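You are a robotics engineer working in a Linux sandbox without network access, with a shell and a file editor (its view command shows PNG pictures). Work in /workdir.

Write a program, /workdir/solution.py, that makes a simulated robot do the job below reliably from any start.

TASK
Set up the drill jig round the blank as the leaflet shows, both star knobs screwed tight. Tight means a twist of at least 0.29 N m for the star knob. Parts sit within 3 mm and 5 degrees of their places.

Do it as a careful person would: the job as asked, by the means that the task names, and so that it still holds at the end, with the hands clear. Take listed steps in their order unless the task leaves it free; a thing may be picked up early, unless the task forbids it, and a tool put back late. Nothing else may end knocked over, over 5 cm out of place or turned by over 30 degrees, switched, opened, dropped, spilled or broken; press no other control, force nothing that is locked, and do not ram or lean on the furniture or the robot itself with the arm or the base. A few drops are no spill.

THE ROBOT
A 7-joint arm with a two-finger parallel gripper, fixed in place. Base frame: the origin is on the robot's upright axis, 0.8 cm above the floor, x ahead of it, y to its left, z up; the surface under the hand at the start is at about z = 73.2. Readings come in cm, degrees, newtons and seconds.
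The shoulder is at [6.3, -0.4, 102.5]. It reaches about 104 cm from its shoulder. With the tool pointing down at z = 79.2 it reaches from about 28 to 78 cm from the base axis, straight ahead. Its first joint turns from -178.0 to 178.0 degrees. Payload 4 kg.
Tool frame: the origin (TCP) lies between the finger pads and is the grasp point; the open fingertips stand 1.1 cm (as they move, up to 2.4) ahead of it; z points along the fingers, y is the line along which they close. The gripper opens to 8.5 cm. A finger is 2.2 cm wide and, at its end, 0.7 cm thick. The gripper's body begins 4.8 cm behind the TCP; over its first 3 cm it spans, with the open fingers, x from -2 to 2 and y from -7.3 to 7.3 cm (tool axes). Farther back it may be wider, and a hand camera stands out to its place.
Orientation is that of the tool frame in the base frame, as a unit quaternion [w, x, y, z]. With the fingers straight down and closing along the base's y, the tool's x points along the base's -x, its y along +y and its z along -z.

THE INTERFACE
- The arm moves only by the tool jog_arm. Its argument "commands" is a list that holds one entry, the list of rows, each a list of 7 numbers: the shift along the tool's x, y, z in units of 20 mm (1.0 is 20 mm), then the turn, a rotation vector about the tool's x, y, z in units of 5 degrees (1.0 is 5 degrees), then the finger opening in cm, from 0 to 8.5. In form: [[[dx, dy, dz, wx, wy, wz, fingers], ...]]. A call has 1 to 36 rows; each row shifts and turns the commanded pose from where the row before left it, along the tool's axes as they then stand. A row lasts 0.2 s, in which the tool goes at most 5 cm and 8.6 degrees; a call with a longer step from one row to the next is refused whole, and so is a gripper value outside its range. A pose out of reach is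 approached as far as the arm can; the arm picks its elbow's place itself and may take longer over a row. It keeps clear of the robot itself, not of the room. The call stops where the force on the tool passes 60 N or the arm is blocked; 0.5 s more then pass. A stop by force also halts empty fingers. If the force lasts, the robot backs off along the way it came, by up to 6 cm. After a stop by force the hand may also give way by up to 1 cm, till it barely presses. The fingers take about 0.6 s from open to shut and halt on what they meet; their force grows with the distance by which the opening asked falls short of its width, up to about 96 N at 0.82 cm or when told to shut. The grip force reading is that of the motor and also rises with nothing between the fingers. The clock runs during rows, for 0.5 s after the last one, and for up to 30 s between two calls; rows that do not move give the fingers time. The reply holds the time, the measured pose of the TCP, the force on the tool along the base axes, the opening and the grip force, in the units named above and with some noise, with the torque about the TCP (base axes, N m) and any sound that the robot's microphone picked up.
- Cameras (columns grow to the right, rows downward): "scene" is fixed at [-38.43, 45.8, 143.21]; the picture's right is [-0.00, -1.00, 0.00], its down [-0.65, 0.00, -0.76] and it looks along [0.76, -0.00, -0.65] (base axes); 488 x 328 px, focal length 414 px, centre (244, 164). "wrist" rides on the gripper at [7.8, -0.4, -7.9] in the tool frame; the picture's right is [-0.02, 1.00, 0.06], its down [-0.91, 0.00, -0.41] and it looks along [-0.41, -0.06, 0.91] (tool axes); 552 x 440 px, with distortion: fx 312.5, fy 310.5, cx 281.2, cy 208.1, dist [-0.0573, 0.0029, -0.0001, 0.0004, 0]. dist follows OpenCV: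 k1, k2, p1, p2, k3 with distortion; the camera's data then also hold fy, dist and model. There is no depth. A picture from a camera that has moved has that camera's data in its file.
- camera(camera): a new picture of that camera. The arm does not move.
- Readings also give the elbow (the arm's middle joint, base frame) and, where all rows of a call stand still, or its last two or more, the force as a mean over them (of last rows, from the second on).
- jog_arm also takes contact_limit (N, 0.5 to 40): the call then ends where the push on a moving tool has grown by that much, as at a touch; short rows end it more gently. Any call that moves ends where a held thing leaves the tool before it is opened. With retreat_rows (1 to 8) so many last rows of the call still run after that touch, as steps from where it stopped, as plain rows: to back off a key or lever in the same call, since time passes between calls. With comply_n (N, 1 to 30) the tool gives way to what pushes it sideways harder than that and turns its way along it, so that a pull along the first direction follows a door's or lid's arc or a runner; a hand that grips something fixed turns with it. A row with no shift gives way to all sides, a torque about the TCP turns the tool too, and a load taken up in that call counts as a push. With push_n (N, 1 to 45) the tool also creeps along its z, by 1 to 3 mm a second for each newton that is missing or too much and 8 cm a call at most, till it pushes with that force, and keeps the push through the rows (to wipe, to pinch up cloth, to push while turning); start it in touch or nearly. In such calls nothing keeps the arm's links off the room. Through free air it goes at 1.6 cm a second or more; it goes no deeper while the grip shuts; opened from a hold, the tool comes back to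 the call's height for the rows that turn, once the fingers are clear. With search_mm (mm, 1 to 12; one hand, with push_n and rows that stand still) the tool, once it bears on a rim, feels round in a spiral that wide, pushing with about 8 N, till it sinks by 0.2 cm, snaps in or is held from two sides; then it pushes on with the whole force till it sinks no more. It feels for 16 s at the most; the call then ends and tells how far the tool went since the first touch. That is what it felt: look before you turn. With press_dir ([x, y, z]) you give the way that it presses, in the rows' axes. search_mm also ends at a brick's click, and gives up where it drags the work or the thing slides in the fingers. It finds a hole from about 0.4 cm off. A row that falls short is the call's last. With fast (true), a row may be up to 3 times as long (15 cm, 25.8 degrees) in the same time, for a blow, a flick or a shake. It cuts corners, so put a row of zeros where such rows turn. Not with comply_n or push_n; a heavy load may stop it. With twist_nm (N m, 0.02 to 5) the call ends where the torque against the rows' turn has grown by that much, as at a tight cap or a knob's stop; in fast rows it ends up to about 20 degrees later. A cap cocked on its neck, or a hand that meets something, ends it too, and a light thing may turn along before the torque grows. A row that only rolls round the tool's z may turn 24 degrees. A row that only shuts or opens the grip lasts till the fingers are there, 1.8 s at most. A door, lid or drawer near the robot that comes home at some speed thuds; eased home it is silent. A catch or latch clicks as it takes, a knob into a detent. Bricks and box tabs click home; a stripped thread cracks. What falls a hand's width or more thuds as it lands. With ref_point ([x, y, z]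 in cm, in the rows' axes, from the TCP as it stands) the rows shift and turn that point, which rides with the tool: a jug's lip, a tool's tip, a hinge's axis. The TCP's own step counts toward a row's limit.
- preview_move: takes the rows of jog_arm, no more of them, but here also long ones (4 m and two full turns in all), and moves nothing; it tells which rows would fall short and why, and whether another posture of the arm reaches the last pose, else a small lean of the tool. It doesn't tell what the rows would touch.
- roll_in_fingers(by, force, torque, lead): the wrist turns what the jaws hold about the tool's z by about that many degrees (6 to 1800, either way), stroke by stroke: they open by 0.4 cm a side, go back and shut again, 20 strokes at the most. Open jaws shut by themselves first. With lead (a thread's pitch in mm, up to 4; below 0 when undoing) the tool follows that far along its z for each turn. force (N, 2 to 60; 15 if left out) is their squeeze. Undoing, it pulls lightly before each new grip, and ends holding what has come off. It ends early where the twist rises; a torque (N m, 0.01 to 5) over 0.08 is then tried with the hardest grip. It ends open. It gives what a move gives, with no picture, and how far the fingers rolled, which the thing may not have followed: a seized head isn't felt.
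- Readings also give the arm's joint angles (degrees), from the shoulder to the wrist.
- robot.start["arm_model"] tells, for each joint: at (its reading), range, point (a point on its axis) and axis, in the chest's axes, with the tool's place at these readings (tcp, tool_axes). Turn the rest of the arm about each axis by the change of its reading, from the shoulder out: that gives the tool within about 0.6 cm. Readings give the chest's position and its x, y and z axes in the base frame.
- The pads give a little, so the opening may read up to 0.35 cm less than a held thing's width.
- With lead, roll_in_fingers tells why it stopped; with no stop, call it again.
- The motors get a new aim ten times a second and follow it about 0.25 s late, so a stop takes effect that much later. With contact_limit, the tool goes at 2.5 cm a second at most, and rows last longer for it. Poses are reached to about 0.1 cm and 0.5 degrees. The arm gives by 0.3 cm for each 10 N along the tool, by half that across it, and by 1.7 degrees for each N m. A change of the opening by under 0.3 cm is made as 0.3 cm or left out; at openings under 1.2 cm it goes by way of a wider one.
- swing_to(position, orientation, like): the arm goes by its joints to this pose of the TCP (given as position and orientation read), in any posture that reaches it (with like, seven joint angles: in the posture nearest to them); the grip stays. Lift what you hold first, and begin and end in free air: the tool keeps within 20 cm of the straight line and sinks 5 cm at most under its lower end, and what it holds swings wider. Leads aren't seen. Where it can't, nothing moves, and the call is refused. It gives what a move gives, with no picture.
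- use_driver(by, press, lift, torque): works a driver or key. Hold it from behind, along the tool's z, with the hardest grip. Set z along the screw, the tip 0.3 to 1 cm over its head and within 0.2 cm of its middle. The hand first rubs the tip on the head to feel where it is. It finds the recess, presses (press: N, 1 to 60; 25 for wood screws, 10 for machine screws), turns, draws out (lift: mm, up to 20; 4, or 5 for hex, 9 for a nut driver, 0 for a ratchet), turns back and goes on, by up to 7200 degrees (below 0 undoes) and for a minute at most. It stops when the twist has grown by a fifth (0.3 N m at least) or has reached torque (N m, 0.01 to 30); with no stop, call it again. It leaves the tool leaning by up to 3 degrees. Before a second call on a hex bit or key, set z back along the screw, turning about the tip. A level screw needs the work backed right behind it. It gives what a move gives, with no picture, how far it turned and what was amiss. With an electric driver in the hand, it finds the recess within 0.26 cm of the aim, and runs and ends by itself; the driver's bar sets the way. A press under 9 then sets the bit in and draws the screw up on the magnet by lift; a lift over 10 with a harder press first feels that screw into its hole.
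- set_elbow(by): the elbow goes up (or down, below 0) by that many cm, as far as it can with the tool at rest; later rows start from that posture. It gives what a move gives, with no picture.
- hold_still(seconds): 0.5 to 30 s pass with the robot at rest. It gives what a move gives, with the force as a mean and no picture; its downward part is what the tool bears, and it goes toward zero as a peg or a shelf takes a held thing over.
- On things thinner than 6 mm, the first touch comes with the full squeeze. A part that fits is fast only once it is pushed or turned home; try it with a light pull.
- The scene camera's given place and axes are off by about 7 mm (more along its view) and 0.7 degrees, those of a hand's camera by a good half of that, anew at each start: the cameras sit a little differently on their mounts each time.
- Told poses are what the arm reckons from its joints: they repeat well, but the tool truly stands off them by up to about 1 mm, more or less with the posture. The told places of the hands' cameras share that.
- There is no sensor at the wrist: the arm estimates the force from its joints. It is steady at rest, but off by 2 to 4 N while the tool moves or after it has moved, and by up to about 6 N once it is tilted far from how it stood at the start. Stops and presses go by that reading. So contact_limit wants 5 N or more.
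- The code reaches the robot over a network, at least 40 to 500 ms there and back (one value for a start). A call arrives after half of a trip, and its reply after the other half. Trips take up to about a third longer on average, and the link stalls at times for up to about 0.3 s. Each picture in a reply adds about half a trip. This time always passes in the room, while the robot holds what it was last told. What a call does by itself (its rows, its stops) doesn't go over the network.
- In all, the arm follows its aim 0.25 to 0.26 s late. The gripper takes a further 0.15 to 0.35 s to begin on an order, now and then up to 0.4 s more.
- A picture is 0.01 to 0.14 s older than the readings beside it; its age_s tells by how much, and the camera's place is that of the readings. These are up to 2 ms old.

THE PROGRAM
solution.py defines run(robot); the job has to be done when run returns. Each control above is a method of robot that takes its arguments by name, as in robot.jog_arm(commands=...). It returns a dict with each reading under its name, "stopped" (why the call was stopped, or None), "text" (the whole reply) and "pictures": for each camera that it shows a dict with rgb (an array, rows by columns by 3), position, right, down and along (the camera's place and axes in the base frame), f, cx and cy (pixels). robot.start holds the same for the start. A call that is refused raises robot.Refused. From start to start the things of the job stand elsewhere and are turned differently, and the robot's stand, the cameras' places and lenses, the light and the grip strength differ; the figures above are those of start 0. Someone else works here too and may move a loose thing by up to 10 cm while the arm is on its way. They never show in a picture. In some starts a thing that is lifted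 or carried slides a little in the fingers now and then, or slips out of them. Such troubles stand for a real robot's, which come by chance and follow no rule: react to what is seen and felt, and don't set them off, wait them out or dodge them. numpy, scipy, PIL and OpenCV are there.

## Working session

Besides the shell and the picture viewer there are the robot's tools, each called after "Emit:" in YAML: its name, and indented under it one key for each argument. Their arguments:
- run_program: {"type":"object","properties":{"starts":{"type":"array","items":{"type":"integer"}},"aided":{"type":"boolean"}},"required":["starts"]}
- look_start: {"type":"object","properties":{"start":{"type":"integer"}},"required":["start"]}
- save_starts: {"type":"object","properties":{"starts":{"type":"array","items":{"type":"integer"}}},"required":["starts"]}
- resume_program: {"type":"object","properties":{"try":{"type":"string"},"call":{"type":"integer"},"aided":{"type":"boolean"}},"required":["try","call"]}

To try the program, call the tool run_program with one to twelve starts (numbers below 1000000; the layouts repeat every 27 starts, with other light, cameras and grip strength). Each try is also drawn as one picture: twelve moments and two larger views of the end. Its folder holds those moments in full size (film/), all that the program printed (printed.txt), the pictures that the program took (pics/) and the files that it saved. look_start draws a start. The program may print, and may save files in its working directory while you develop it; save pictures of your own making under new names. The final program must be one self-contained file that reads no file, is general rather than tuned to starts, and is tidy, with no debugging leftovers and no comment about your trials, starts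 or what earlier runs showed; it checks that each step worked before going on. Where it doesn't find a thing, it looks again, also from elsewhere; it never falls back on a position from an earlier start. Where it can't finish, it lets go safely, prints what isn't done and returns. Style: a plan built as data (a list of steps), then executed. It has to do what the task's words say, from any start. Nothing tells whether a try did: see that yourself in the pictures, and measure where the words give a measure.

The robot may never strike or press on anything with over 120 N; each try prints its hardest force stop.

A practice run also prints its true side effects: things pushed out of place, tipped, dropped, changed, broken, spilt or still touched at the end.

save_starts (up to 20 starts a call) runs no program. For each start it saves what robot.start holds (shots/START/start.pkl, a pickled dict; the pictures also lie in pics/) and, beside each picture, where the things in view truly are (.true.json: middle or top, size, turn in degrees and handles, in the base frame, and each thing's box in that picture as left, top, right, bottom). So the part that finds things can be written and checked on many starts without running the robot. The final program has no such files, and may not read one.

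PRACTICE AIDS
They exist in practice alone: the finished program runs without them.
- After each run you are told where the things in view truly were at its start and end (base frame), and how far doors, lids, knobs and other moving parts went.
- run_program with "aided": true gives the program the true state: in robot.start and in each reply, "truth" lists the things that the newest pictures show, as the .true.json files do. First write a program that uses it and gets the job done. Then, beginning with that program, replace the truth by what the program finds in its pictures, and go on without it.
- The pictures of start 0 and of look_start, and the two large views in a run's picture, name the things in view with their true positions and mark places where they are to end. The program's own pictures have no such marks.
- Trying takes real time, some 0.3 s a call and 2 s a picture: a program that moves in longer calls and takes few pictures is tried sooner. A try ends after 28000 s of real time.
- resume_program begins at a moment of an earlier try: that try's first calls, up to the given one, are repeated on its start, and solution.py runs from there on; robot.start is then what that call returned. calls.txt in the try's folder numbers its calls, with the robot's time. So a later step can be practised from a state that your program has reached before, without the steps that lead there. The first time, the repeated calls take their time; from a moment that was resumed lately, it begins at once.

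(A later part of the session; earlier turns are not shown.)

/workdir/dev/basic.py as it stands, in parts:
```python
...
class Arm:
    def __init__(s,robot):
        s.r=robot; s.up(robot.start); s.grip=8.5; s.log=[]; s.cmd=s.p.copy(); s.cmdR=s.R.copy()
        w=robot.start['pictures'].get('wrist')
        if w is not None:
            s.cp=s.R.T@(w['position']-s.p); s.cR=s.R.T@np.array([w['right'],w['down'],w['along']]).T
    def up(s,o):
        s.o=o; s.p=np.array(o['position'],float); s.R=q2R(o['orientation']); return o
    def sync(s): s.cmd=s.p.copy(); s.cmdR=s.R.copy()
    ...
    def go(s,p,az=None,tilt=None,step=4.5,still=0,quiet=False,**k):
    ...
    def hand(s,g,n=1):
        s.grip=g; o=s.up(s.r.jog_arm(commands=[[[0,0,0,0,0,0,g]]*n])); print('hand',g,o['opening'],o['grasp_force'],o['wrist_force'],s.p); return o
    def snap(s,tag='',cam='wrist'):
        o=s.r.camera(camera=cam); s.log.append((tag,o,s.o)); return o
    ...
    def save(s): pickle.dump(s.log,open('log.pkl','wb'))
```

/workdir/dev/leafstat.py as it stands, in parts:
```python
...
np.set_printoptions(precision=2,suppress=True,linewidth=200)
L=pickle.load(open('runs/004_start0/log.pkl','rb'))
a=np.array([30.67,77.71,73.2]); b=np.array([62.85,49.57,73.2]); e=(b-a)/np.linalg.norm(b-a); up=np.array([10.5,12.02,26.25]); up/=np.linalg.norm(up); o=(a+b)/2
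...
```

View /tmp/x.png

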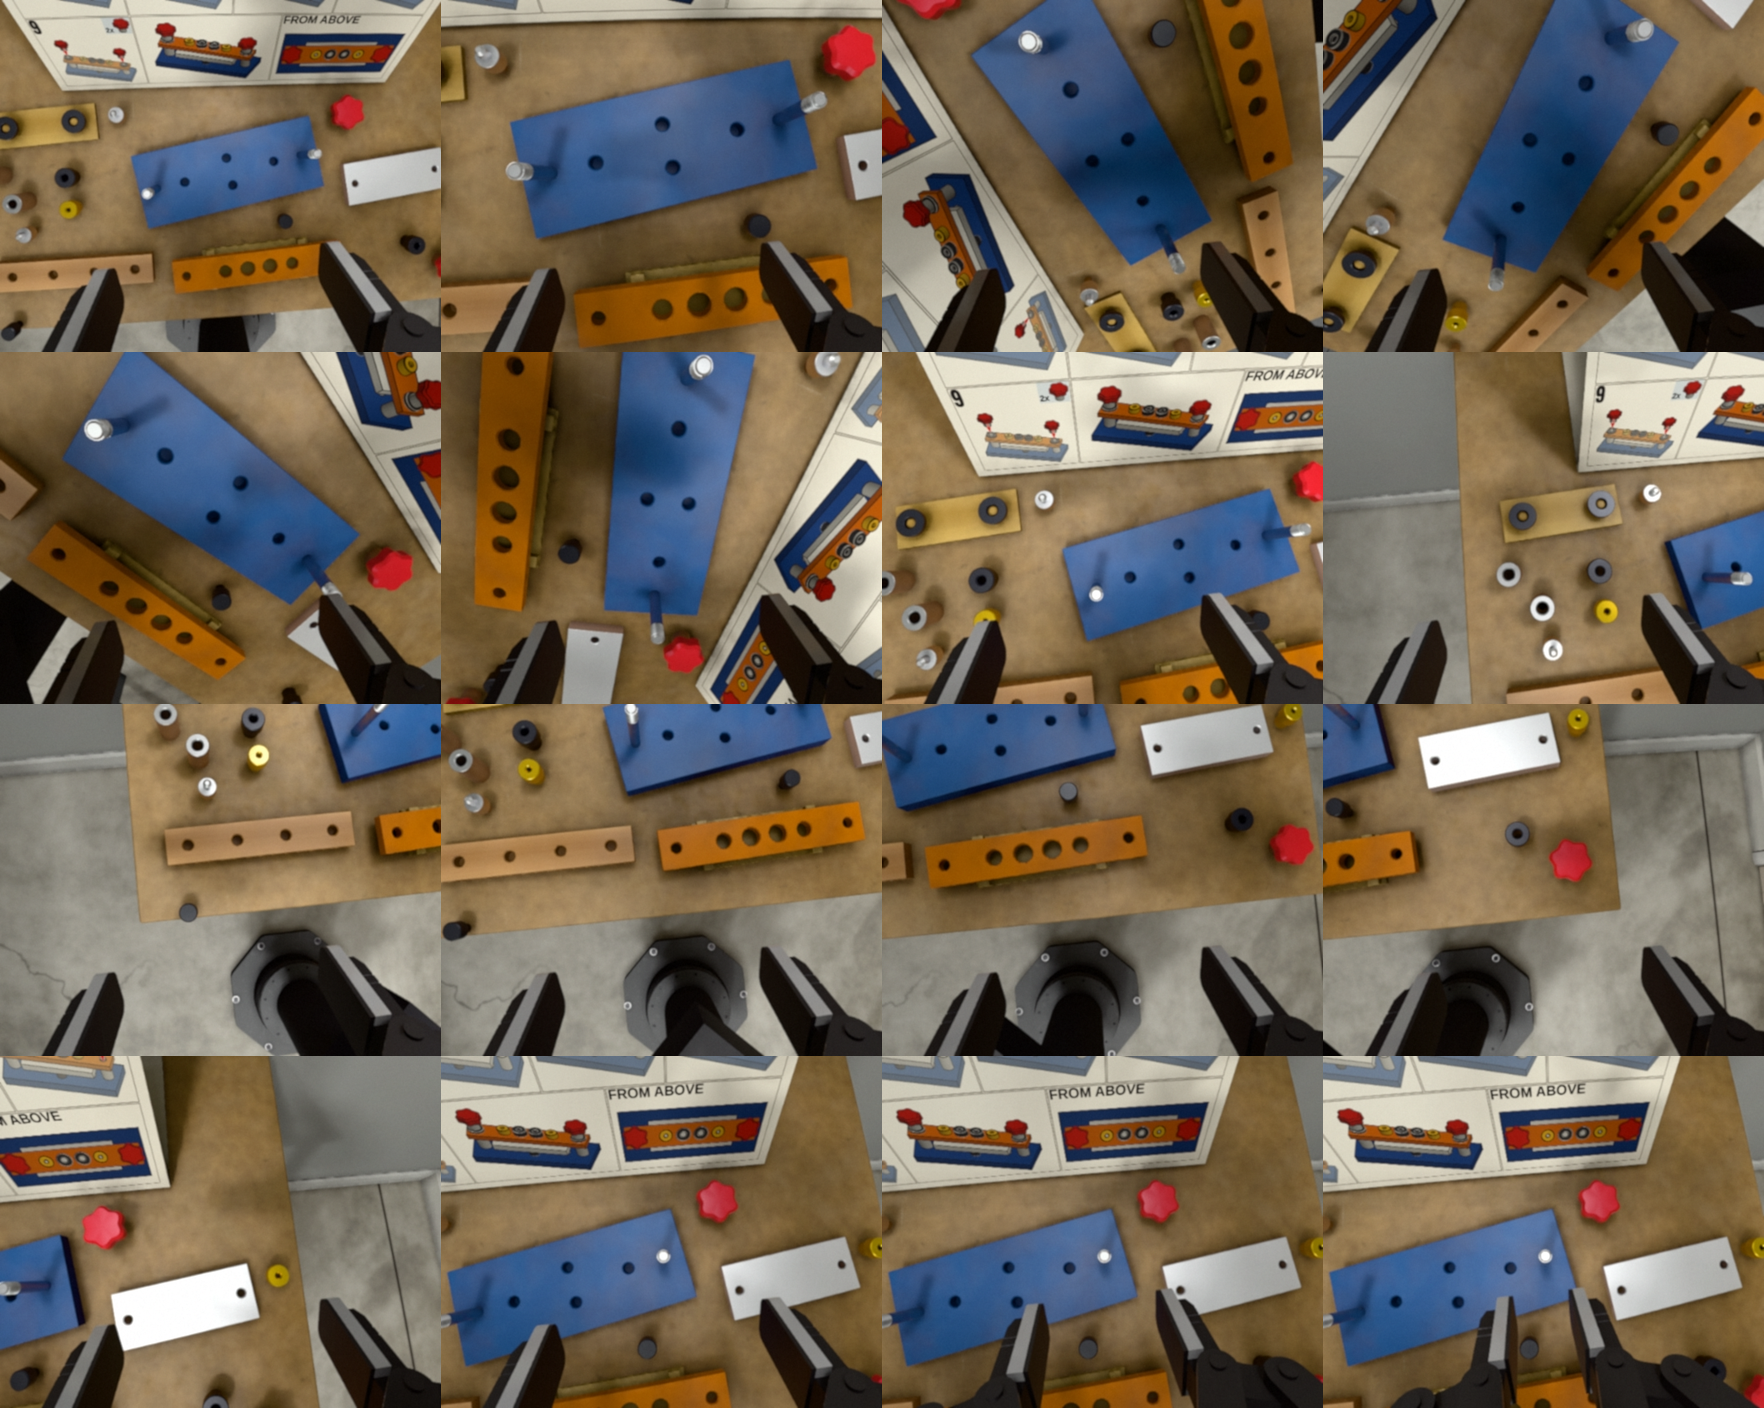

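```bash
cd /workdir && cat > dev/v0.py <<'E'
import numpy as np, cv2, pickle, glob
from scipy.spatial.transform import Rotation as Rot
from scipy.ndimage import map_coordinates
np.set_printoptions(precision=3,suppress=True,linewidth=200)
def q2R(q): return Rot.from_quat([q[1],q[2],q[3],q[0]]).as_matrix()
def Rz(a): c,s=np.cos(np.radians(a)),np.sin(np.radians(a)); return np.array([[c,-s,0],[s,c,0],[0,0,1]])
def tip(g): return 1.1+5.5*(np.sqrt(1-((g/2-.5)/5.715)**2)-.754)
class View:
    def __init__(s,p,rd,mount):
        s.rgb=p['rgb']; s.im=cv2.GaussianBlur(p['rgb'].astype(np.float32),(0,0),.7); s.p=p; s.mount=mount
        s.R0=Rot.from_matrix(np.array([p['right'],p['down'],p['along']]).T).as_matrix(); s.c0=np.array(p['position'])
        s.tR=q2R(rd['orientation']); s.tp=np.array(rd['position']); g=s.g=rd['opening']
        s.mask=np.ones(s.rgb.shape[:2],np.uint8); t=tip(g)
        for sg in(-1,1):
            for xs,ys,zs in (((-1.6,1.6),(g/2-.5,g/2+1.5),(t-4,t+.5)),((-2.4,2.4),(g/2-.5,g/2+3.5),(t-8,t-3.4))):
                P=np.array([[x,sg*y,z] for x in xs for y in ys for z in zs])@s.tR.T+s.tp
                cv2.fillConvexPoly(s.mask,cv2.convexHull(s.project(P).astype(np.int32)),0)
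    def pose(s):
        return s.R0@Rot.from_rotvec(s.mount[3:],degrees=True).as_matrix(), s.c0+s.R0@s.mount[:3]
    def project(s,X):
        R,c=s.pose(); q=(X-c)@R; xy=q[...,:2]/np.maximum(q[...,2:],.5); r=np.minimum((xy**2).sum(-1,keepdims=True),2.5); d=s.p['dist']
        x,y=xy[...,:1],xy[...,1:]
        xy=xy*(1+d[0]*r+d[1]*r*r)+np.concatenate([2*d[2]*x*y+d[3]*(r+2*x*x),d[2]*(r+2*y*y)+2*d[3]*x*y],-1)
        return xy*[s.p['f'],s.p['fy']]+[s.p['cx']+OFF,s.p['cy']+OFF]
    def sees(s,uv):
        h,w=s.mask.shape; i=np.round(uv).astype(int); ok=(i[...,0]>3)&(i[...,0]<w-4)&(i[...,1]>3)&(i[...,1]<h-4)
        return ok&(s.mask[i[...,1].clip(0,h-1),i[...,0].clip(0,w-1)]>0)
    def sample(s,uv,im=None):
        uv=uv.astype(np.float32); return cv2.remap(s.im if im is None else im,uv[...,0],uv[...,1],cv2.INTER_CUBIC,borderMode=cv2.BORDER_REPLICATE)
OFF=0
def circle(c,r,n=24):
    a=np.arange(n)*2*np.pi/n; u=np.stack([np.cos(a),np.sin(a),0*a],1); return np.hstack([c+r*u,np.stack([-u[:,1],u[:,0],0*a],1)])
def line(a,b,n):
    a,b=np.array(a,float),np.array(b,float); f=np.linspace(.06,.94,n)[:,None]; return np.hstack([a+(b-a)*f,np.tile((b-a)/np.linalg.norm(b-a),(n,1))])
def rect(L,W,z,n=30,m=14):
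    c=[(-L/2,-W/2,z),(L/2,-W/2,z),(L/2,W/2,z),(-L/2,W/2,z)]; return np.vstack([line(c[i],c[(i+1)%4],(n,m)[i%2]) for i in range(4)])
def edges(v,uv,nr,reach):
    t=np.arange(-reach-1.5,reach+1.51,.5); c=v.sample(uv[:,None]+nr[:,None]*t[:,None]); g=np.linalg.norm(c[:,2:]-c[:,:-2],axis=-1); t=t[2:-2]
    pk=(g[:,1:-1]>=g[:,:-2])&(g[:,1:-1]>g[:,2:]); sc=pk*np.sqrt(g[:,1:-1])*np.exp(-.5*(t/reach)**2); k=sc.argmax(1); i=np.arange(len(k))
    a,b,c=g[i,k],g[i,k+1],g[i,k+2]; off=t[k]+.25*(a-c)/np.minimum(a-2*b+c,-1e-6)*pk[i,k]
    return off,pk[i,k]*np.minimum(b/15,1)
def fit(views,model,x,sig,reaches,pre=None):
    x=np.array(x,float); x0=x.copy(); sig=np.array(sig,float); free=np.flatnonzero(sig>0)
    def allp(x):
        if pre: pre(x)
        return [v.project(model(x,v)[:,:3]) for v in views]
    for reach in reaches:
        UV=allp(x); N=[];O=[];Wt=[]
        for v,uv in zip(views,UV):
            M=model(x,v); t=v.project(M[:,:3]+.01*M[:,3:])-uv; t/=np.linalg.norm(t,axis=1,keepdims=True)+1e-12; n=np.stack([t[:,1],-t[:,0]],1)
            o,w=edges(v,uv,n,reach); N.append(n);O.append(o);Wt.append(w*v.sees(uv)*(np.abs(M[:,3:]).sum(1)>0))
        N,O,Wt,U=np.vstack(N),np.hstack(O),np.hstack(Wt),np.vstack(UV)
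        J=np.stack([((np.vstack(allp(x+1e-4*np.eye(len(x))[k]))-U)*N).sum(1)/1e-4 for k in free],1); d=np.zeros(len(free))
        for it in range(8):
            r=O-J@d; w=Wt/(1+(r/max(.4,reach/(1+it)))**2)*.3
            d=np.linalg.solve(J.T@(J*w[:,None])+np.diag(sig[free]**-2),J.T@(w*O)-(x-x0)[free]/sig[free]**2)
        x[free]+=d
    if pre: pre(x)
    return x,(O-J@d),Wt,N
def load(d):
    L=pickle.load(open(d+'/log.pkl','rb')); m=np.zeros(6); V={}
    for tag,o,rd in L[1:]: V.setdefault(tag,[]).append(View(o['pictures']['wrist'],rd,m))
    return L,V,m
def place(M,x): R=Rz(x[3]); return np.hstack([x[4]*M[:,:3]@R.T+x[:3],M[:,3:]@R.T])
E
cat > dev/t1.py <<'E'
import sys; sys.path.insert(0,'dev')
from v0 import *
res={}
for d in sorted(glob.glob('runs/005_*')):
    L,V,m=load(d); b=L[0][1]['truth'][0]; s=b['size'][0]/22.4
    def model(x,v):
        W,a,bb,r,Ln=x[11:16]
        return place(np.vstack([rect(Ln,W,0)]+[circle(c,r) for c in ([a,0,0],[-a,0,0],[0,bb,0],[0,-bb,0])]),x)
    def pre(x): m[:]=x[5:11]
    x0=np.r_[b['centre'][:2],b['foot_top_z'][0]+1.7*s,b['yaw'],s,np.zeros(6),9,5.6,1.65,.52,22.4]
    vs=V['high']+V['cal']
    x,r,w,N=fit(vs,model,x0,[2,2,2,5,0]+[.5]*3+[.6]*3+[0]*5,[14,10,6,4],pre)
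    x,r,w,N=fit(vs,model,x,[2,2,2,5,0]+[.5]*3+[.6]*3+[.3]*5,[4,3,2,2],pre)
    n=len(r)//len(vs); sh=[np.linalg.lstsq(N[i*n:(i+1)*n]*(w*(abs(r)<1.2))[i*n:(i+1)*n,None],(r*w*(abs(r)<1.2))[i*n:(i+1)*n])[0] for i in range(len(vs))]
    print(d[14:],(x-x0)[:4],x[5:11],x[11:],'%.2f'%np.median(abs(r[w>.5])),np.linalg.norm(sh,axis=1).round(1))
    res[d]=x
pickle.dump(res,open('dev/cal0.pkl','wb'))
E
time python3 dev/t1.py
```

```text
0 [-0.018  0.003  0.038 -0.231] [-0.321 -0.178  0.119 -0.317  0.104  0.02 ] [ 8.985  5.61   1.705  0.568 22.469] 0.20 [0.  0.2 0.2 0.2 0.2 0.1]
1 [-0.01   0.034  0.047 -0.04 ] [-0.149  0.064  0.243 -0.024  0.009  0.05 ] [ 9.016  5.599  1.703  0.556 22.42 ] 0.22 [0.  0.1 0.1 0.2 0.1 0.2]
10 [-0.043 -0.032  0.028  0.394] [-0.159 -0.099 -0.837  0.162 -0.515  0.043] [ 9.011  5.603  1.707  0.554 22.425] 0.25 [0.  0.2 0.1 0.2 0.3 0.2]
11 [ 0.02  -0.089  0.028  0.369] [ 0.11   0.386 -0.268  0.277  0.116  0.164] [ 8.971  5.592  1.698  0.565 22.391] 0.16 [0.  0.2 0.  0.1 0.  0.1]
14 [-0.013 -0.03   0.153  0.33 ] [-0.088  0.23  -0.192 -0.125 -0.017  0.151] [ 9.002  5.616  1.704  0.57  22.439] 0.20 [0.1 0.2 0.  0.1 0.1 0.2]
15 [-0.007 -0.085  0.005 -0.436] [-0.05   0.244 -0.234  0.045  0.092  0.023] [ 8.959  5.585  1.698  0.579 22.423] 0.20 [0.1 0.1 0.1 0.1 0.3 0.2]
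16 [-0.01  -0.086  0.116 -0.061] [-0.23  -0.211 -1.244 -0.129  0.023 -0.072] [ 8.994  5.616  1.706  0.568 22.408] 0.22 [0.  0.3 0.2 0.1 0.2 0.3]
2 [-0.011 -0.006  0.059 -0.091] [-0.111 -0.053 -0.704  0.652 -0.148 -0.158] [ 8.989  5.607  1.701  0.564 22.404] 0.18 [0.  0.2 0.1 0.1 0.1 0.2]
22 [-0.024 -0.011  0.164  0.103] [ 0.01   0.086  0.246 -0.013 -0.154 -0.119] [ 8.984  5.591  1.705  0.555 22.376] 0.25 [0.1 0.2 0.2 0.3 0.2 0.2]
26 [-0.028  0.032  0.199 -0.104] [ 0.305 -0.047 -1.364  0.341  0.308 -0.125] [ 8.989  5.601  1.708  0.572 22.394] 0.23 [0.  0.5 0.2 0.2 0.2 0.1]
3 [-0.014  0.076  0.236  0.081] [ 0.064  0.512 -0.251  0.115 -0.046  0.027] [ 8.977  5.6    1.699  0.558 22.363] 0.27 [0.  1.1 0.4 0.1 0.3 0.6]
5 [0.058 0.04  0.075 0.551] [-0.039 -0.322  0.496  0.027 -0.416 -0.191] [ 8.97   5.603  1.705  0.584 22.409] 0.20 [0.1 0.1 0.  0.1 0.1 0.2]
real	0m3.353s
user	0m3.315s
sys	0m0.162s
```

```bash
cd /workdir && cat > dev/t2.py <<'E'
import sys; sys.path.insert(0,'dev')
from v0 import *
res=pickle.load(open('dev/cal0.pkl','rb')); T=[]
for d in sorted(res):
    L,V,m=load(d); m[:]=res[d][5:11]; row=[]
    # exact tool frame from the told camera
    allv=V['cal']+V['survey']; Rm=Rot.from_matrix([v.tR.T@v.R0 for v in allv]).mean().as_matrix(); pm=np.mean([v.tR.T@(v.c0-v.tp) for v in allv],0)
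    for v in [V['survey'][-1],V['finger'][1]]:
        tR=v.R0@Rm.T; tp=v.c0-tR@pm
        for sg in(-1,1):
            Y,Z=np.meshgrid(sg*v.g/2+np.arange(-1.5,1.5,.02),np.arange(3,-1.5,-.02))
            im=v.sample(v.project(np.stack([1.1+0*Y,Y,Z],-1)@tR.T+tp)).clip(0,255); im=(255*(im/255)**.6).astype(np.uint8)
            im[:,75]=(255,0,0); im[int((3-tip(v.g))/.02)]=(0,255,0); im[150,::3]=(255,255,0); row.append(im)
    T.append(np.hstack(row))
cv2.imwrite('/tmp/x.png',np.vstack([np.hstack(T[i:i+3]) for i in range(0,12,3)])[...,::-1])
E
python3 dev/t2.py
```

```text
(no output)
```

View /tmp/x.png

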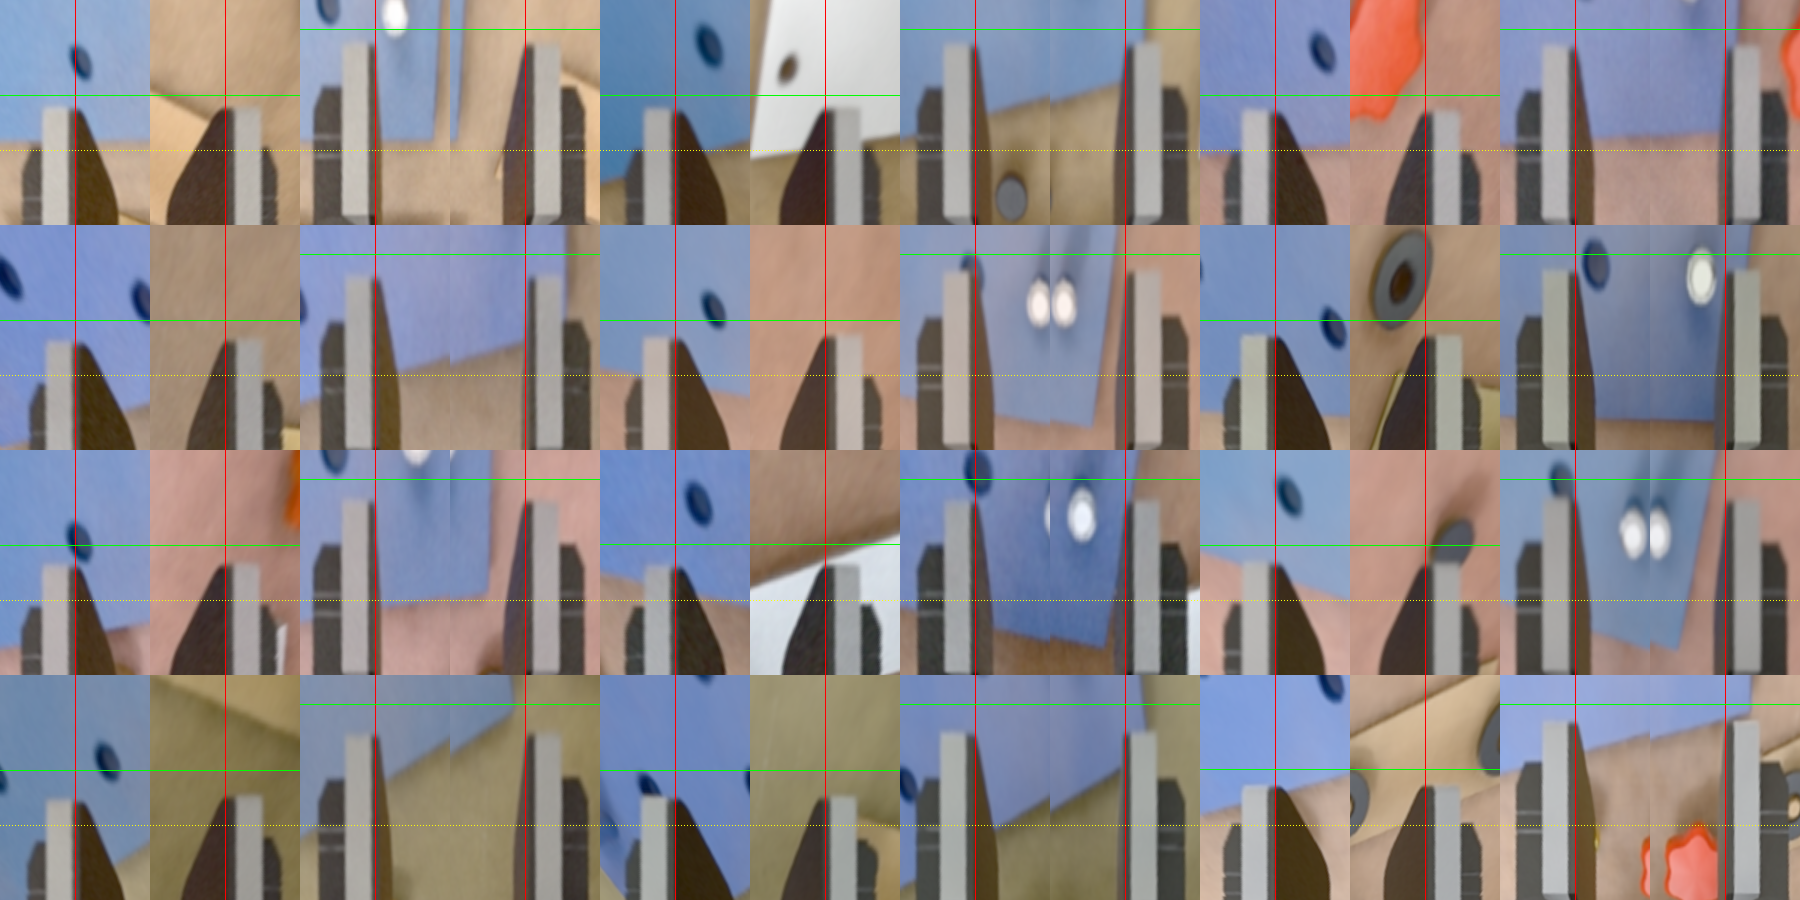

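```bash
cd /workdir && cat > dev/t3.py <<'E'
import sys; sys.path.insert(0,'dev')
from v0 import *
res=pickle.load(open('dev/cal0.pkl','rb')); x=res['runs/005_start0']; m=x[5:11].copy(); s=x[4]; z0=x[2]-1.8*s
L=pickle.load(open('runs/004_start0/log.pkl','rb'))
rd={'orientation':[0,0,1,0],'position':[0,0,0],'opening':8.5}
V=[View(o['pictures']['wrist'],rd,m) for t,o in L]
R=Rz(x[3]); stud=x[:3]+R@[-9*s,0,0]
items=[(9,(5.5,62.1),[(.48,0),(.885,1.2),(.885,2.3)]),(8,(27.7,57.7),[(.48,0),(.885,1.2),(.885,2.3),(.4,3.3)]),(8,(26.8,63.6),[(.7,0),(1.05,1),(1.05,2.3),(.3,2.3)]),
(10,(44.7,30.4),[(.85,0),(1.2,1),(1.2,2.3),(.5,2.3)]),(8,(19.1,64.9),[(1.1,0),(1.1,3),(.57,3)]),(8,(28.1,69),[(1,0),(2,1.9),(2,3.15)]),(10,(51.3,39.3),[(1.4,1.7),(1.4,2.2),(.57,2.2)]),(8,stud[:2],[(.5,1.8),(.5,5.8),(.5,7.3)]),
(7,(28.1,69),[(2,3.15)]),(7,(27.7,57.7),[(.885,2.3),(.4,3.3)]),(11,(55.8,32.2),[(1.4,2.2),(.57,2.2)]),(13,(19.1,64.9),[(1.1,0),(1.1,3),(.57,3)])]
T=[]
for k,c,cs in items:
    v=V[k]; zc=np.mean([cs[0][1],cs[-1][1]])*s; C=np.array([*c,z0+zc]); u=v.project(C); half=max(2.3,(cs[-1][1]-cs[0][1])*.6)*v.p['f']/np.linalg.norm(C-v.pose()[1]); K=220/half
    g=np.stack(np.meshgrid(np.arange(440),np.arange(440)),-1); im=v.sample((g-220)/K+u,v.rgb); im=(255*(im/255)**.6).astype(np.uint8)
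    for r,z in cs:
        for p in (v.project(circle(np.array([*c,z0+z*s]),r*s,36)[:,:3])-u)*K+220: cv2.circle(im,tuple(p.round().astype(int)),1,(0,255,0),-1)
    T.append(im)
cv2.imwrite('/tmp/x.png',np.vstack([np.hstack(T[i:i+4]) for i in range(0,12,4)])[...,::-1]); print(z0)
E
python3 dev/t3.py
```

```text
73.14469896307978
```

View /tmp/x.png

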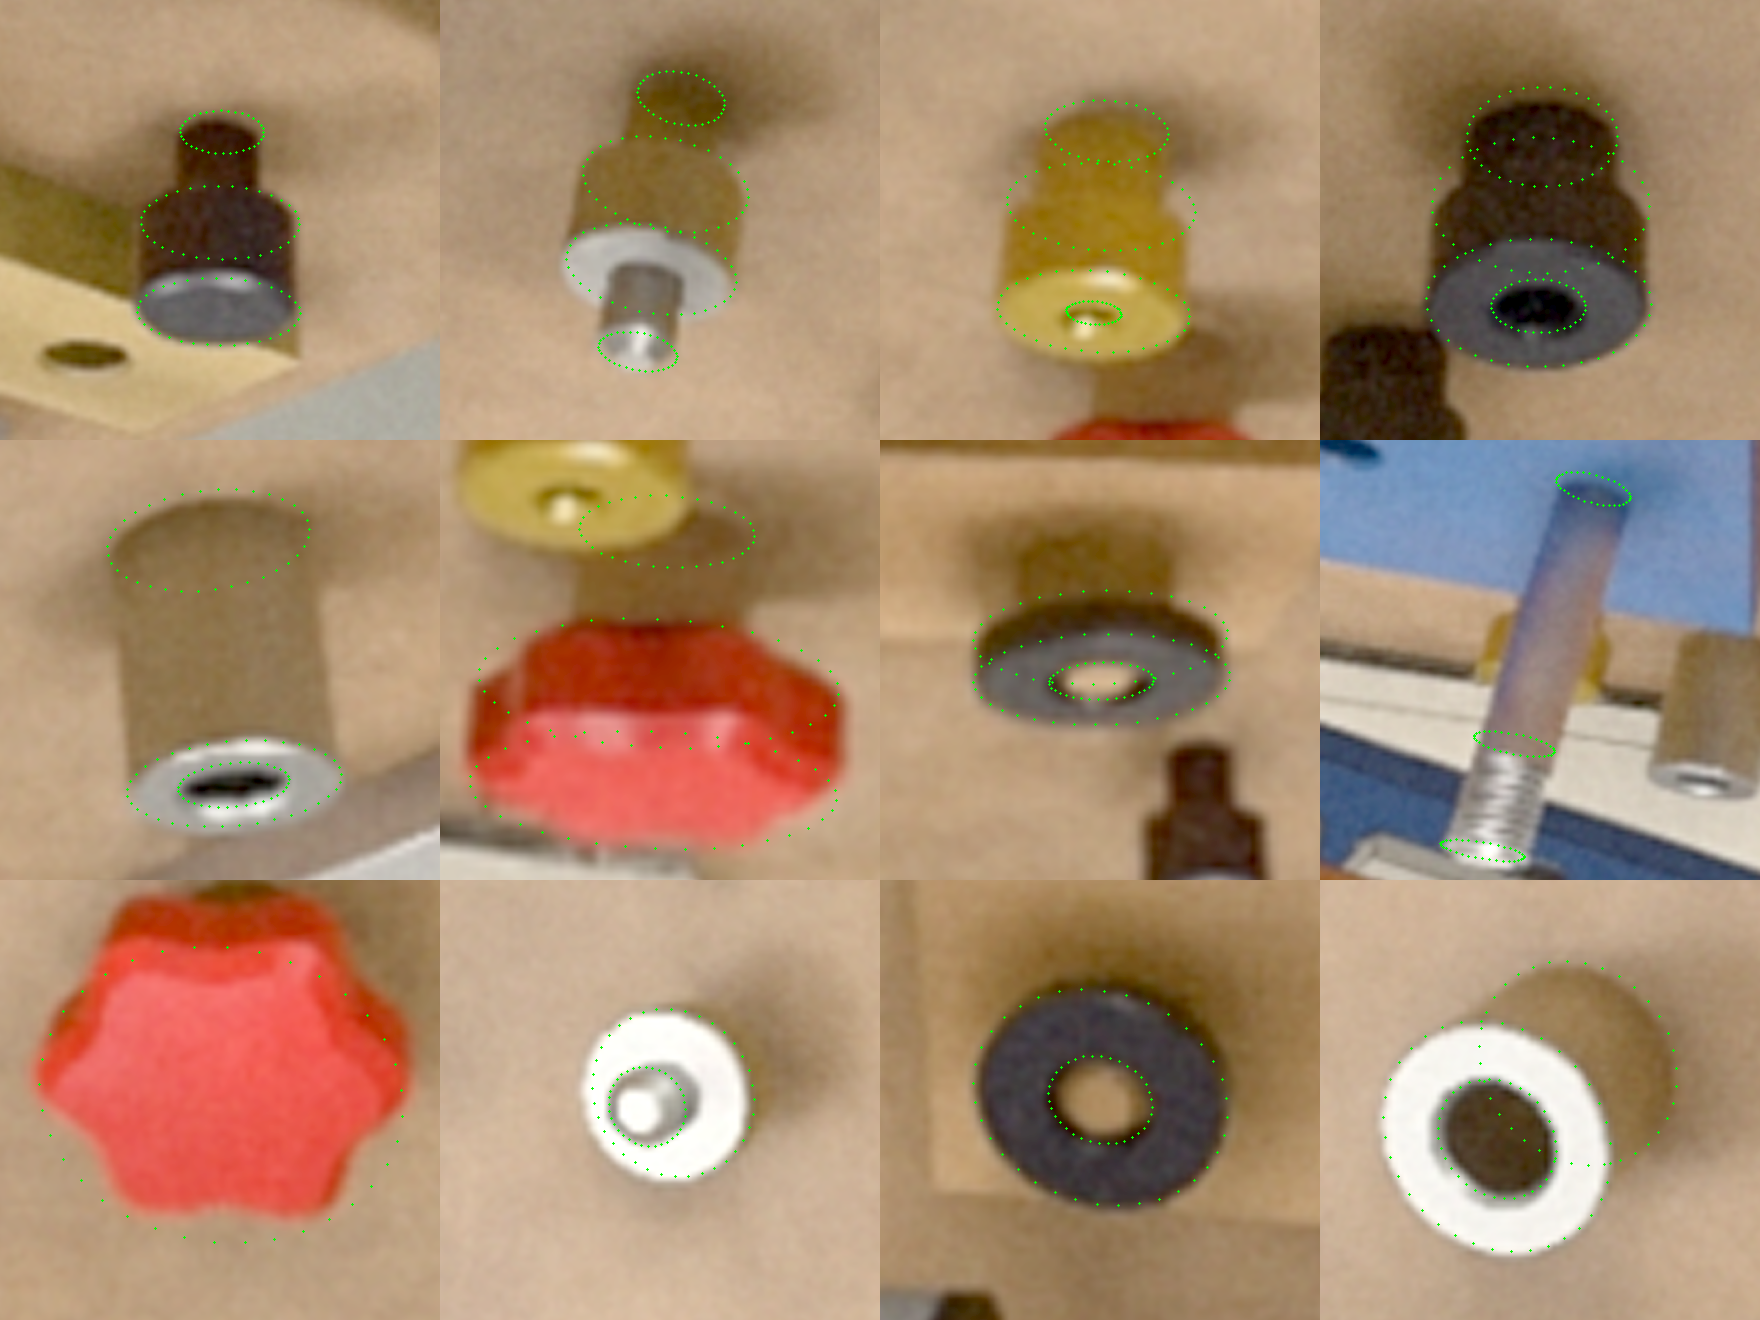

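```bash
cd /workdir
cat > dev/t4.py <<'E'
import sys; sys.path.insert(0,'dev')
from v0 import *
res=pickle.load(open('dev/cal0.pkl','rb')); A=[];Bl=[];Pl=[]
for d in sorted(res):
    L,V,m=load(d); X=res[d]; m[:]=X[5:11]; s=X[4]
    allv=V['cal']+V['survey']; Rm=Rot.from_matrix([v.tR.T@v.R0 for v in allv]).mean().as_matrix(); pm=np.mean([v.tR.T@(v.c0-v.tp) for v in allv],0)
    def model(x,v):
        tR=v.R0@Rm.T; tp=v.c0-tR@pm; M=[]; h=v.g/2
        for sg in(-1,1):
            a,b=x[3]+sg*(h+x[0]),x[3]+sg*(h+x[1])
            M+=[line([1.1,a,-2],[1.1,a,.5],10),line([1.1,b,-2],[1.1,b,.5],10),line([1.1,a+sg*.1,x[2]],[1.1,b-sg*.1,x[2]],4),line([1.1,x[3]+sg*(h+x[4]),x[2]],[-1.1,x[3]+sg*(h+x[4]),x[2]],8)]
        M=np.vstack(M); return np.hstack([M[:,:3]@tR.T+tp,M[:,3:]@tR.T])
    x,r,w,N=fit(allv,model,[.11,.65,.74,0,0],[.2]*5,[5,3,2,2]); A.append(x)
    tr=L[0][1]['truth']; z0=tr[0]['foot_top_z'][0]
    b=[t for t in tr if 'blank' in t['name']][0]
    y,*_=fit(allv,lambda x,v:place(np.vstack([rect(x[5],x[6],0)]+[circle([k*x[7],0,0],x[8]) for k in(-1,1)]),x),[*b['centre'][:2],X[2]-.6*s,b['yaw'],s,13.6,5.4,5.6,.45],[1,1,1,3,0,.3,.3,.3,.1],[4,3,2,2]); Bl.append(np.r_[(y[2]-X[2])/s,y[5:]])
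    b=[t for t in tr if 'plate' in t['name']][0]
    y,*_=fit(allv,lambda x,v:place(np.vstack([rect(x[5],x[6],0)]+[circle([k*x[j],0,0],x[j+1]) for k in(-1,1) for j in(7,9,11)]),x),[*b['centre'][:2],b['foot_top_z'][1],b['yaw'],s,21.2,4,9,.56,4.3,.8,1.43,.93],[1,1,1,3,0,.3,.3]+[.3,.1]*3,[4,3,2,2]); Pl.append(np.r_[y[2]-b['foot_top_z'][1]+x[2]-.74,y[5:]])
    print(d[14:],x,'thick %.2f'%((X[2]+x[2]-.74-z0)/s))
for a in (A,Bl,Pl): print(np.mean(a,0),np.std(a,0))
print(res['runs/005_start10'][:5],res['runs/005_start1'][:5])
E
python3 dev/t4.py
```

```text
0 [0.11 0.65 0.74 0.   0.  ] thick 1.74
1 [0.11 0.65 0.74 0.   0.  ] thick 1.74
10 [0.11 0.65 0.74 0.   0.  ] thick 1.73
11 [0.11 0.65 0.74 0.   0.  ] thick 1.73
14 [0.11 0.65 0.74 0.   0.  ] thick 1.86
15 [0.11 0.65 0.74 0.   0.  ] thick 1.70
16 [0.11 0.65 0.74 0.   0.  ] thick 1.81
2 [0.11 0.65 0.74 0.   0.  ] thick 1.76
22 [0.11 0.65 0.74 0.   0.  ] thick 1.87
26 [0.11  0.65  0.738 0.004 0.004] thick 1.90
3 [0.11 0.65 0.74 0.   0.  ] thick 1.94
5 [0.11 0.65 0.74 0.   0.  ] thick 1.77
[0.11 0.65 0.74 0.   0.  ] [0.    0.    0.001 0.001 0.001]
[-0.57  13.616  5.403  5.604  0.425] [0.051 0.035 0.021 0.016 0.011]
[ 0.011 21.205  3.971  9.003  0.544  4.204  0.785  1.399  0.934] [0.096 0.04  0.016 0.017 0.008 0.012 0.008 0.004 0.008]
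[ 52.457  35.868  75.59  131.394   0.978] [ 43.29   42.034  76.768 -34.04    1.071]
```

```bash
cd /workdir && sed -i 's/^    x,r,w,N=fit(allv,model,\[.11/    keep=[v.mask for v in allv]\n    for v in allv: v.mask=v.mask*0+1\n&/; s/^    tr=L\[0\]/    for v,k in zip(allv,keep): v.mask=k\n&/' dev/t4.py && sed -i 's/X\[2\]+x\[2\]-.74-z0/X[2]+x[2]-.74-z0/' dev/t4.py && python3 dev/t4.py | head -13
cat dev/basic.py > solution.py; cat >> solution.py <<'E'
import builtins
LOG=open('log.txt','w')
def print(*a): builtins.print(*a,file=LOG,flush=True)
def tip(g): return 1.1+5.5*(np.sqrt(1-((g/2-.5)/5.715)**2)-.754)
def run(robot):
    a=Arm(robot); tr=robot.start['truth']; B=np.array([52.457,35.868,75.65]); yaw=131.394; s=.978; z0=73.9
    def J(x,y,z): return B+Rz(yaw)@(s*np.array([x,y,z]))
    def txt(o): print('   ',[l for l in o['text'].split('\n') if l.split(':')[0] not in('t','orientation','joint angles','elbow','chest position','chest axes') and 'joints allow' not in l])
    a.grip=2; a.go([38,10,84],20,0); a.go([38,10,77.2]); txt(a.go([38,10,75.6],step=.06,contact_limit=6)); a.go([38,10,88])
    def get(n,k): return [t for t in tr if n in t['name']][k]
    def do(t,w,low,goal,depth,az0,az1,off=(0,0),end=True):
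        w*=s; c=np.array([*t['centre'][:2],t['foot_top_z'][0]]); h=low*s+tip(w); print('==',t['name'],w)
        a.grip=w+1.2; a.go([*c[:2],88],az0); a.go(c+[0,0,h+2.5]); a.go(c+[0,0,h],step=.4,contact_limit=7); a.hand(w-.9); a.go([*c[:2],88]); a.go([*goal[:2],88],az1)
        g=goal+[*off,h]; a.go(g+[0,0,depth*s+1]); a.snap('hover'); a.go(g+[0,0,depth*s+.3])
        txt(a.go(g-[0,0,.15],step=.1,contact_limit=6)); print('above seat',a.p[2]-g[2])
        if a.p[2]-g[2]>.2:
            o=a.up(robot.jog_arm(commands=[[[0,0,0,0,0,0,a.grip]]*3],push_n=10,search_mm=3)); txt(o); a.sync(); print('above seat',a.p-g,o['t'])
        if end: a.hand(w+.7); a.go([*a.cmd[:2],88]); print([x for x in a.snap('after')['truth'] if x['name']==t['name']])
    try:
        do(get('button',0),1.77,1.35,J(0,1.7,-1.2),1.2,20,yaw-90)
        do(get('button',1),1.77,1.35,J(0,-1.7,-1.2),1.2,50,yaw-90,(.15,.1))
        do(get('pin',0),1.77,1.35,J(5.6,0,-1.2),1.2,90,yaw)
        do(get('pin',1),1.77,1.35,J(-5.6,0,-1.2),1.2,50,yaw-180)
        do(get('blank',0),5.4,.15,J(0,0,1.1),1,113,yaw)
        do(get('spacer',0),2.2,1.2,J(9,0,0),5.5,0,yaw-90)
        do(get('spacer',1),2.2,1.2,J(-9,0,0),5.5,40,yaw-90)
        do(get('plate',0),4,.15,J(0,0,3),2.5,100,yaw)
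        do(get('gold',0),2.1,1.35,J(4.2,0,2.8),1.2,100,yaw)
        do(get('black',1),2.4,1.35,J(1.4,0,2.8),1.2,100,yaw)
        do(get('washer',0),2.8,-.1,J(9,0,4),1.5,90,yaw-90)
        do(get('washer',1),2.8,-.1,J(-9,0,4),1.5,90,yaw-90)
        do(get('knob',0),3.6,1.6,J(9,0,4.5),1,-23,yaw-90,end=False)
        a.snap('knob')
        for i in range(3):
            o=a.up(robot.roll_in_fingers(by=1800,force=20,torque=.45,lead=1.5)); txt(o); print(o['t'],[x for x in a.snap('after')['truth'] if 'knob' in x['name'] or 'base' in x['name']])
        a.sync(); a.hand(5.5); a.go([*a.cmd[:2],92]); a.snap('end')
    finally: a.save()
E
```

```text
0 [ 0.169  0.687  0.858  0.023 -0.102] thick 1.87
1 [ 0.147  0.677  0.839  0.048 -0.12 ] thick 1.84
10 [ 0.154  0.683  0.792  0.014 -0.108] thick 1.78
11 [ 0.147  0.664  0.692  0.077 -0.132] thick 1.68
14 [ 0.179  0.696  0.761  0.046 -0.122] thick 1.88
15 [ 0.2    0.711  0.801  0.021 -0.107] thick 1.76
16 [ 0.156  0.672  0.729  0.007 -0.096] thick 1.80
2 [ 0.154  0.66   0.697  0.041 -0.133] thick 1.71
22 [ 0.161  0.685  0.745  0.019 -0.115] thick 1.87
26 [ 0.142  0.657  0.579  0.074 -0.1  ] thick 1.74
3 [ 0.142  0.651  0.567 -0.032 -0.144] thick 1.76
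5 [ 0.182  0.687  0.801  0.015 -0.122] thick 1.83
[ 0.161  0.677  0.738  0.029 -0.117] [0.017 0.017 0.089 0.029 0.014]
```

Emit:
run_program:
  starts: [10]
  aided: true

```text
start 10: the program ran to its end; ended at 599 s after 188 calls; force stops 0; side effects: none; picture: runs/006_start10/film.png
truly, at the start (base frame, cm): jig base middle [52.5, 35.9, 77.4], turned 131.0 degrees; locating pin middle [30.0, 50.6, 75.5], turned 110.0 degrees; rest button middle [56.7, 9.3, 75.0], turned -86.0 degrees; locating pin middle [14.1, 42.7, 75.5], turned 15.0 degrees; rest button middle [33.2, 39.0, 75.0], turned -85.0 degrees; aluminium blank middle [34.0, 58.8, 74.5], turned -67.0 degrees; bush plate middle [34.3, 23.7, 75.5], turned 100.0 degrees; gold drill bush middle [25.5, 55.5, 75.0], turned -3.0 degrees; black drill bush middle [22.1, 34.3, 75.0], turned 71.0 degrees; black drill bush middle [39.4, 48.5, 75.0], turned -53.0 degrees; gold drill bush middle [9.3, 48.9, 75.0], turned 75.0 degrees; spacer middle [68.6, 15.0, 75.3], turned -70.0 degrees; thick washer middle [48.2, 19.2, 75.7], turned 96.0 degrees; spacer middle [40.8, 34.0, 75.3], turned -107.0 degrees; thick washer middle [48.2, 11.5, 75.7], turned -98.0 degrees; star knob middle [60.7, 23.2, 75.4], turned -23.0 degrees
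truly, at the end (base frame, cm): jig base middle [52.5, 35.9, 77.4], turned 131.0 degrees; rest button middle [53.7, 37.0, 75.7], turned -94.0 degrees; aluminium blank middle [52.2, 35.9, 77.6], turned -49.0 degrees; bush plate middle [52.5, 35.9, 79.1], turned 131.0 degrees; gold drill bush middle [49.8, 39.0, 79.5], turned 29.0 degrees; black drill bush middle [22.1, 34.3, 75.0], turned 71.0 degrees; black drill bush middle [51.6, 36.9, 79.5], turned -21.0 degrees; gold drill bush middle [9.3, 48.9, 75.0], turned 75.0 degrees; thick washer middle [46.6, 42.5, 79.8], turned 52.0 degrees; spacer middle [58.3, 29.2, 77.1], turned -102.0 degrees; thick washer middle [58.3, 29.3, 79.8], turned -146.0 degrees; star knob middle [46.6, 42.5, 81.6], turned -45.0 degrees; star knob middle [54.0, 1.4, 75.4], turned -83.0 degrees; drill jig leaflet middle [62.4, 49.7, 87.2], turned -51.0 degrees; plate rest middle [36.2, 26.0, 74.5], turned -70.0 degrees; pin rail middle [21.5, 43.1, 74.5], turned -51.0 degrees
```

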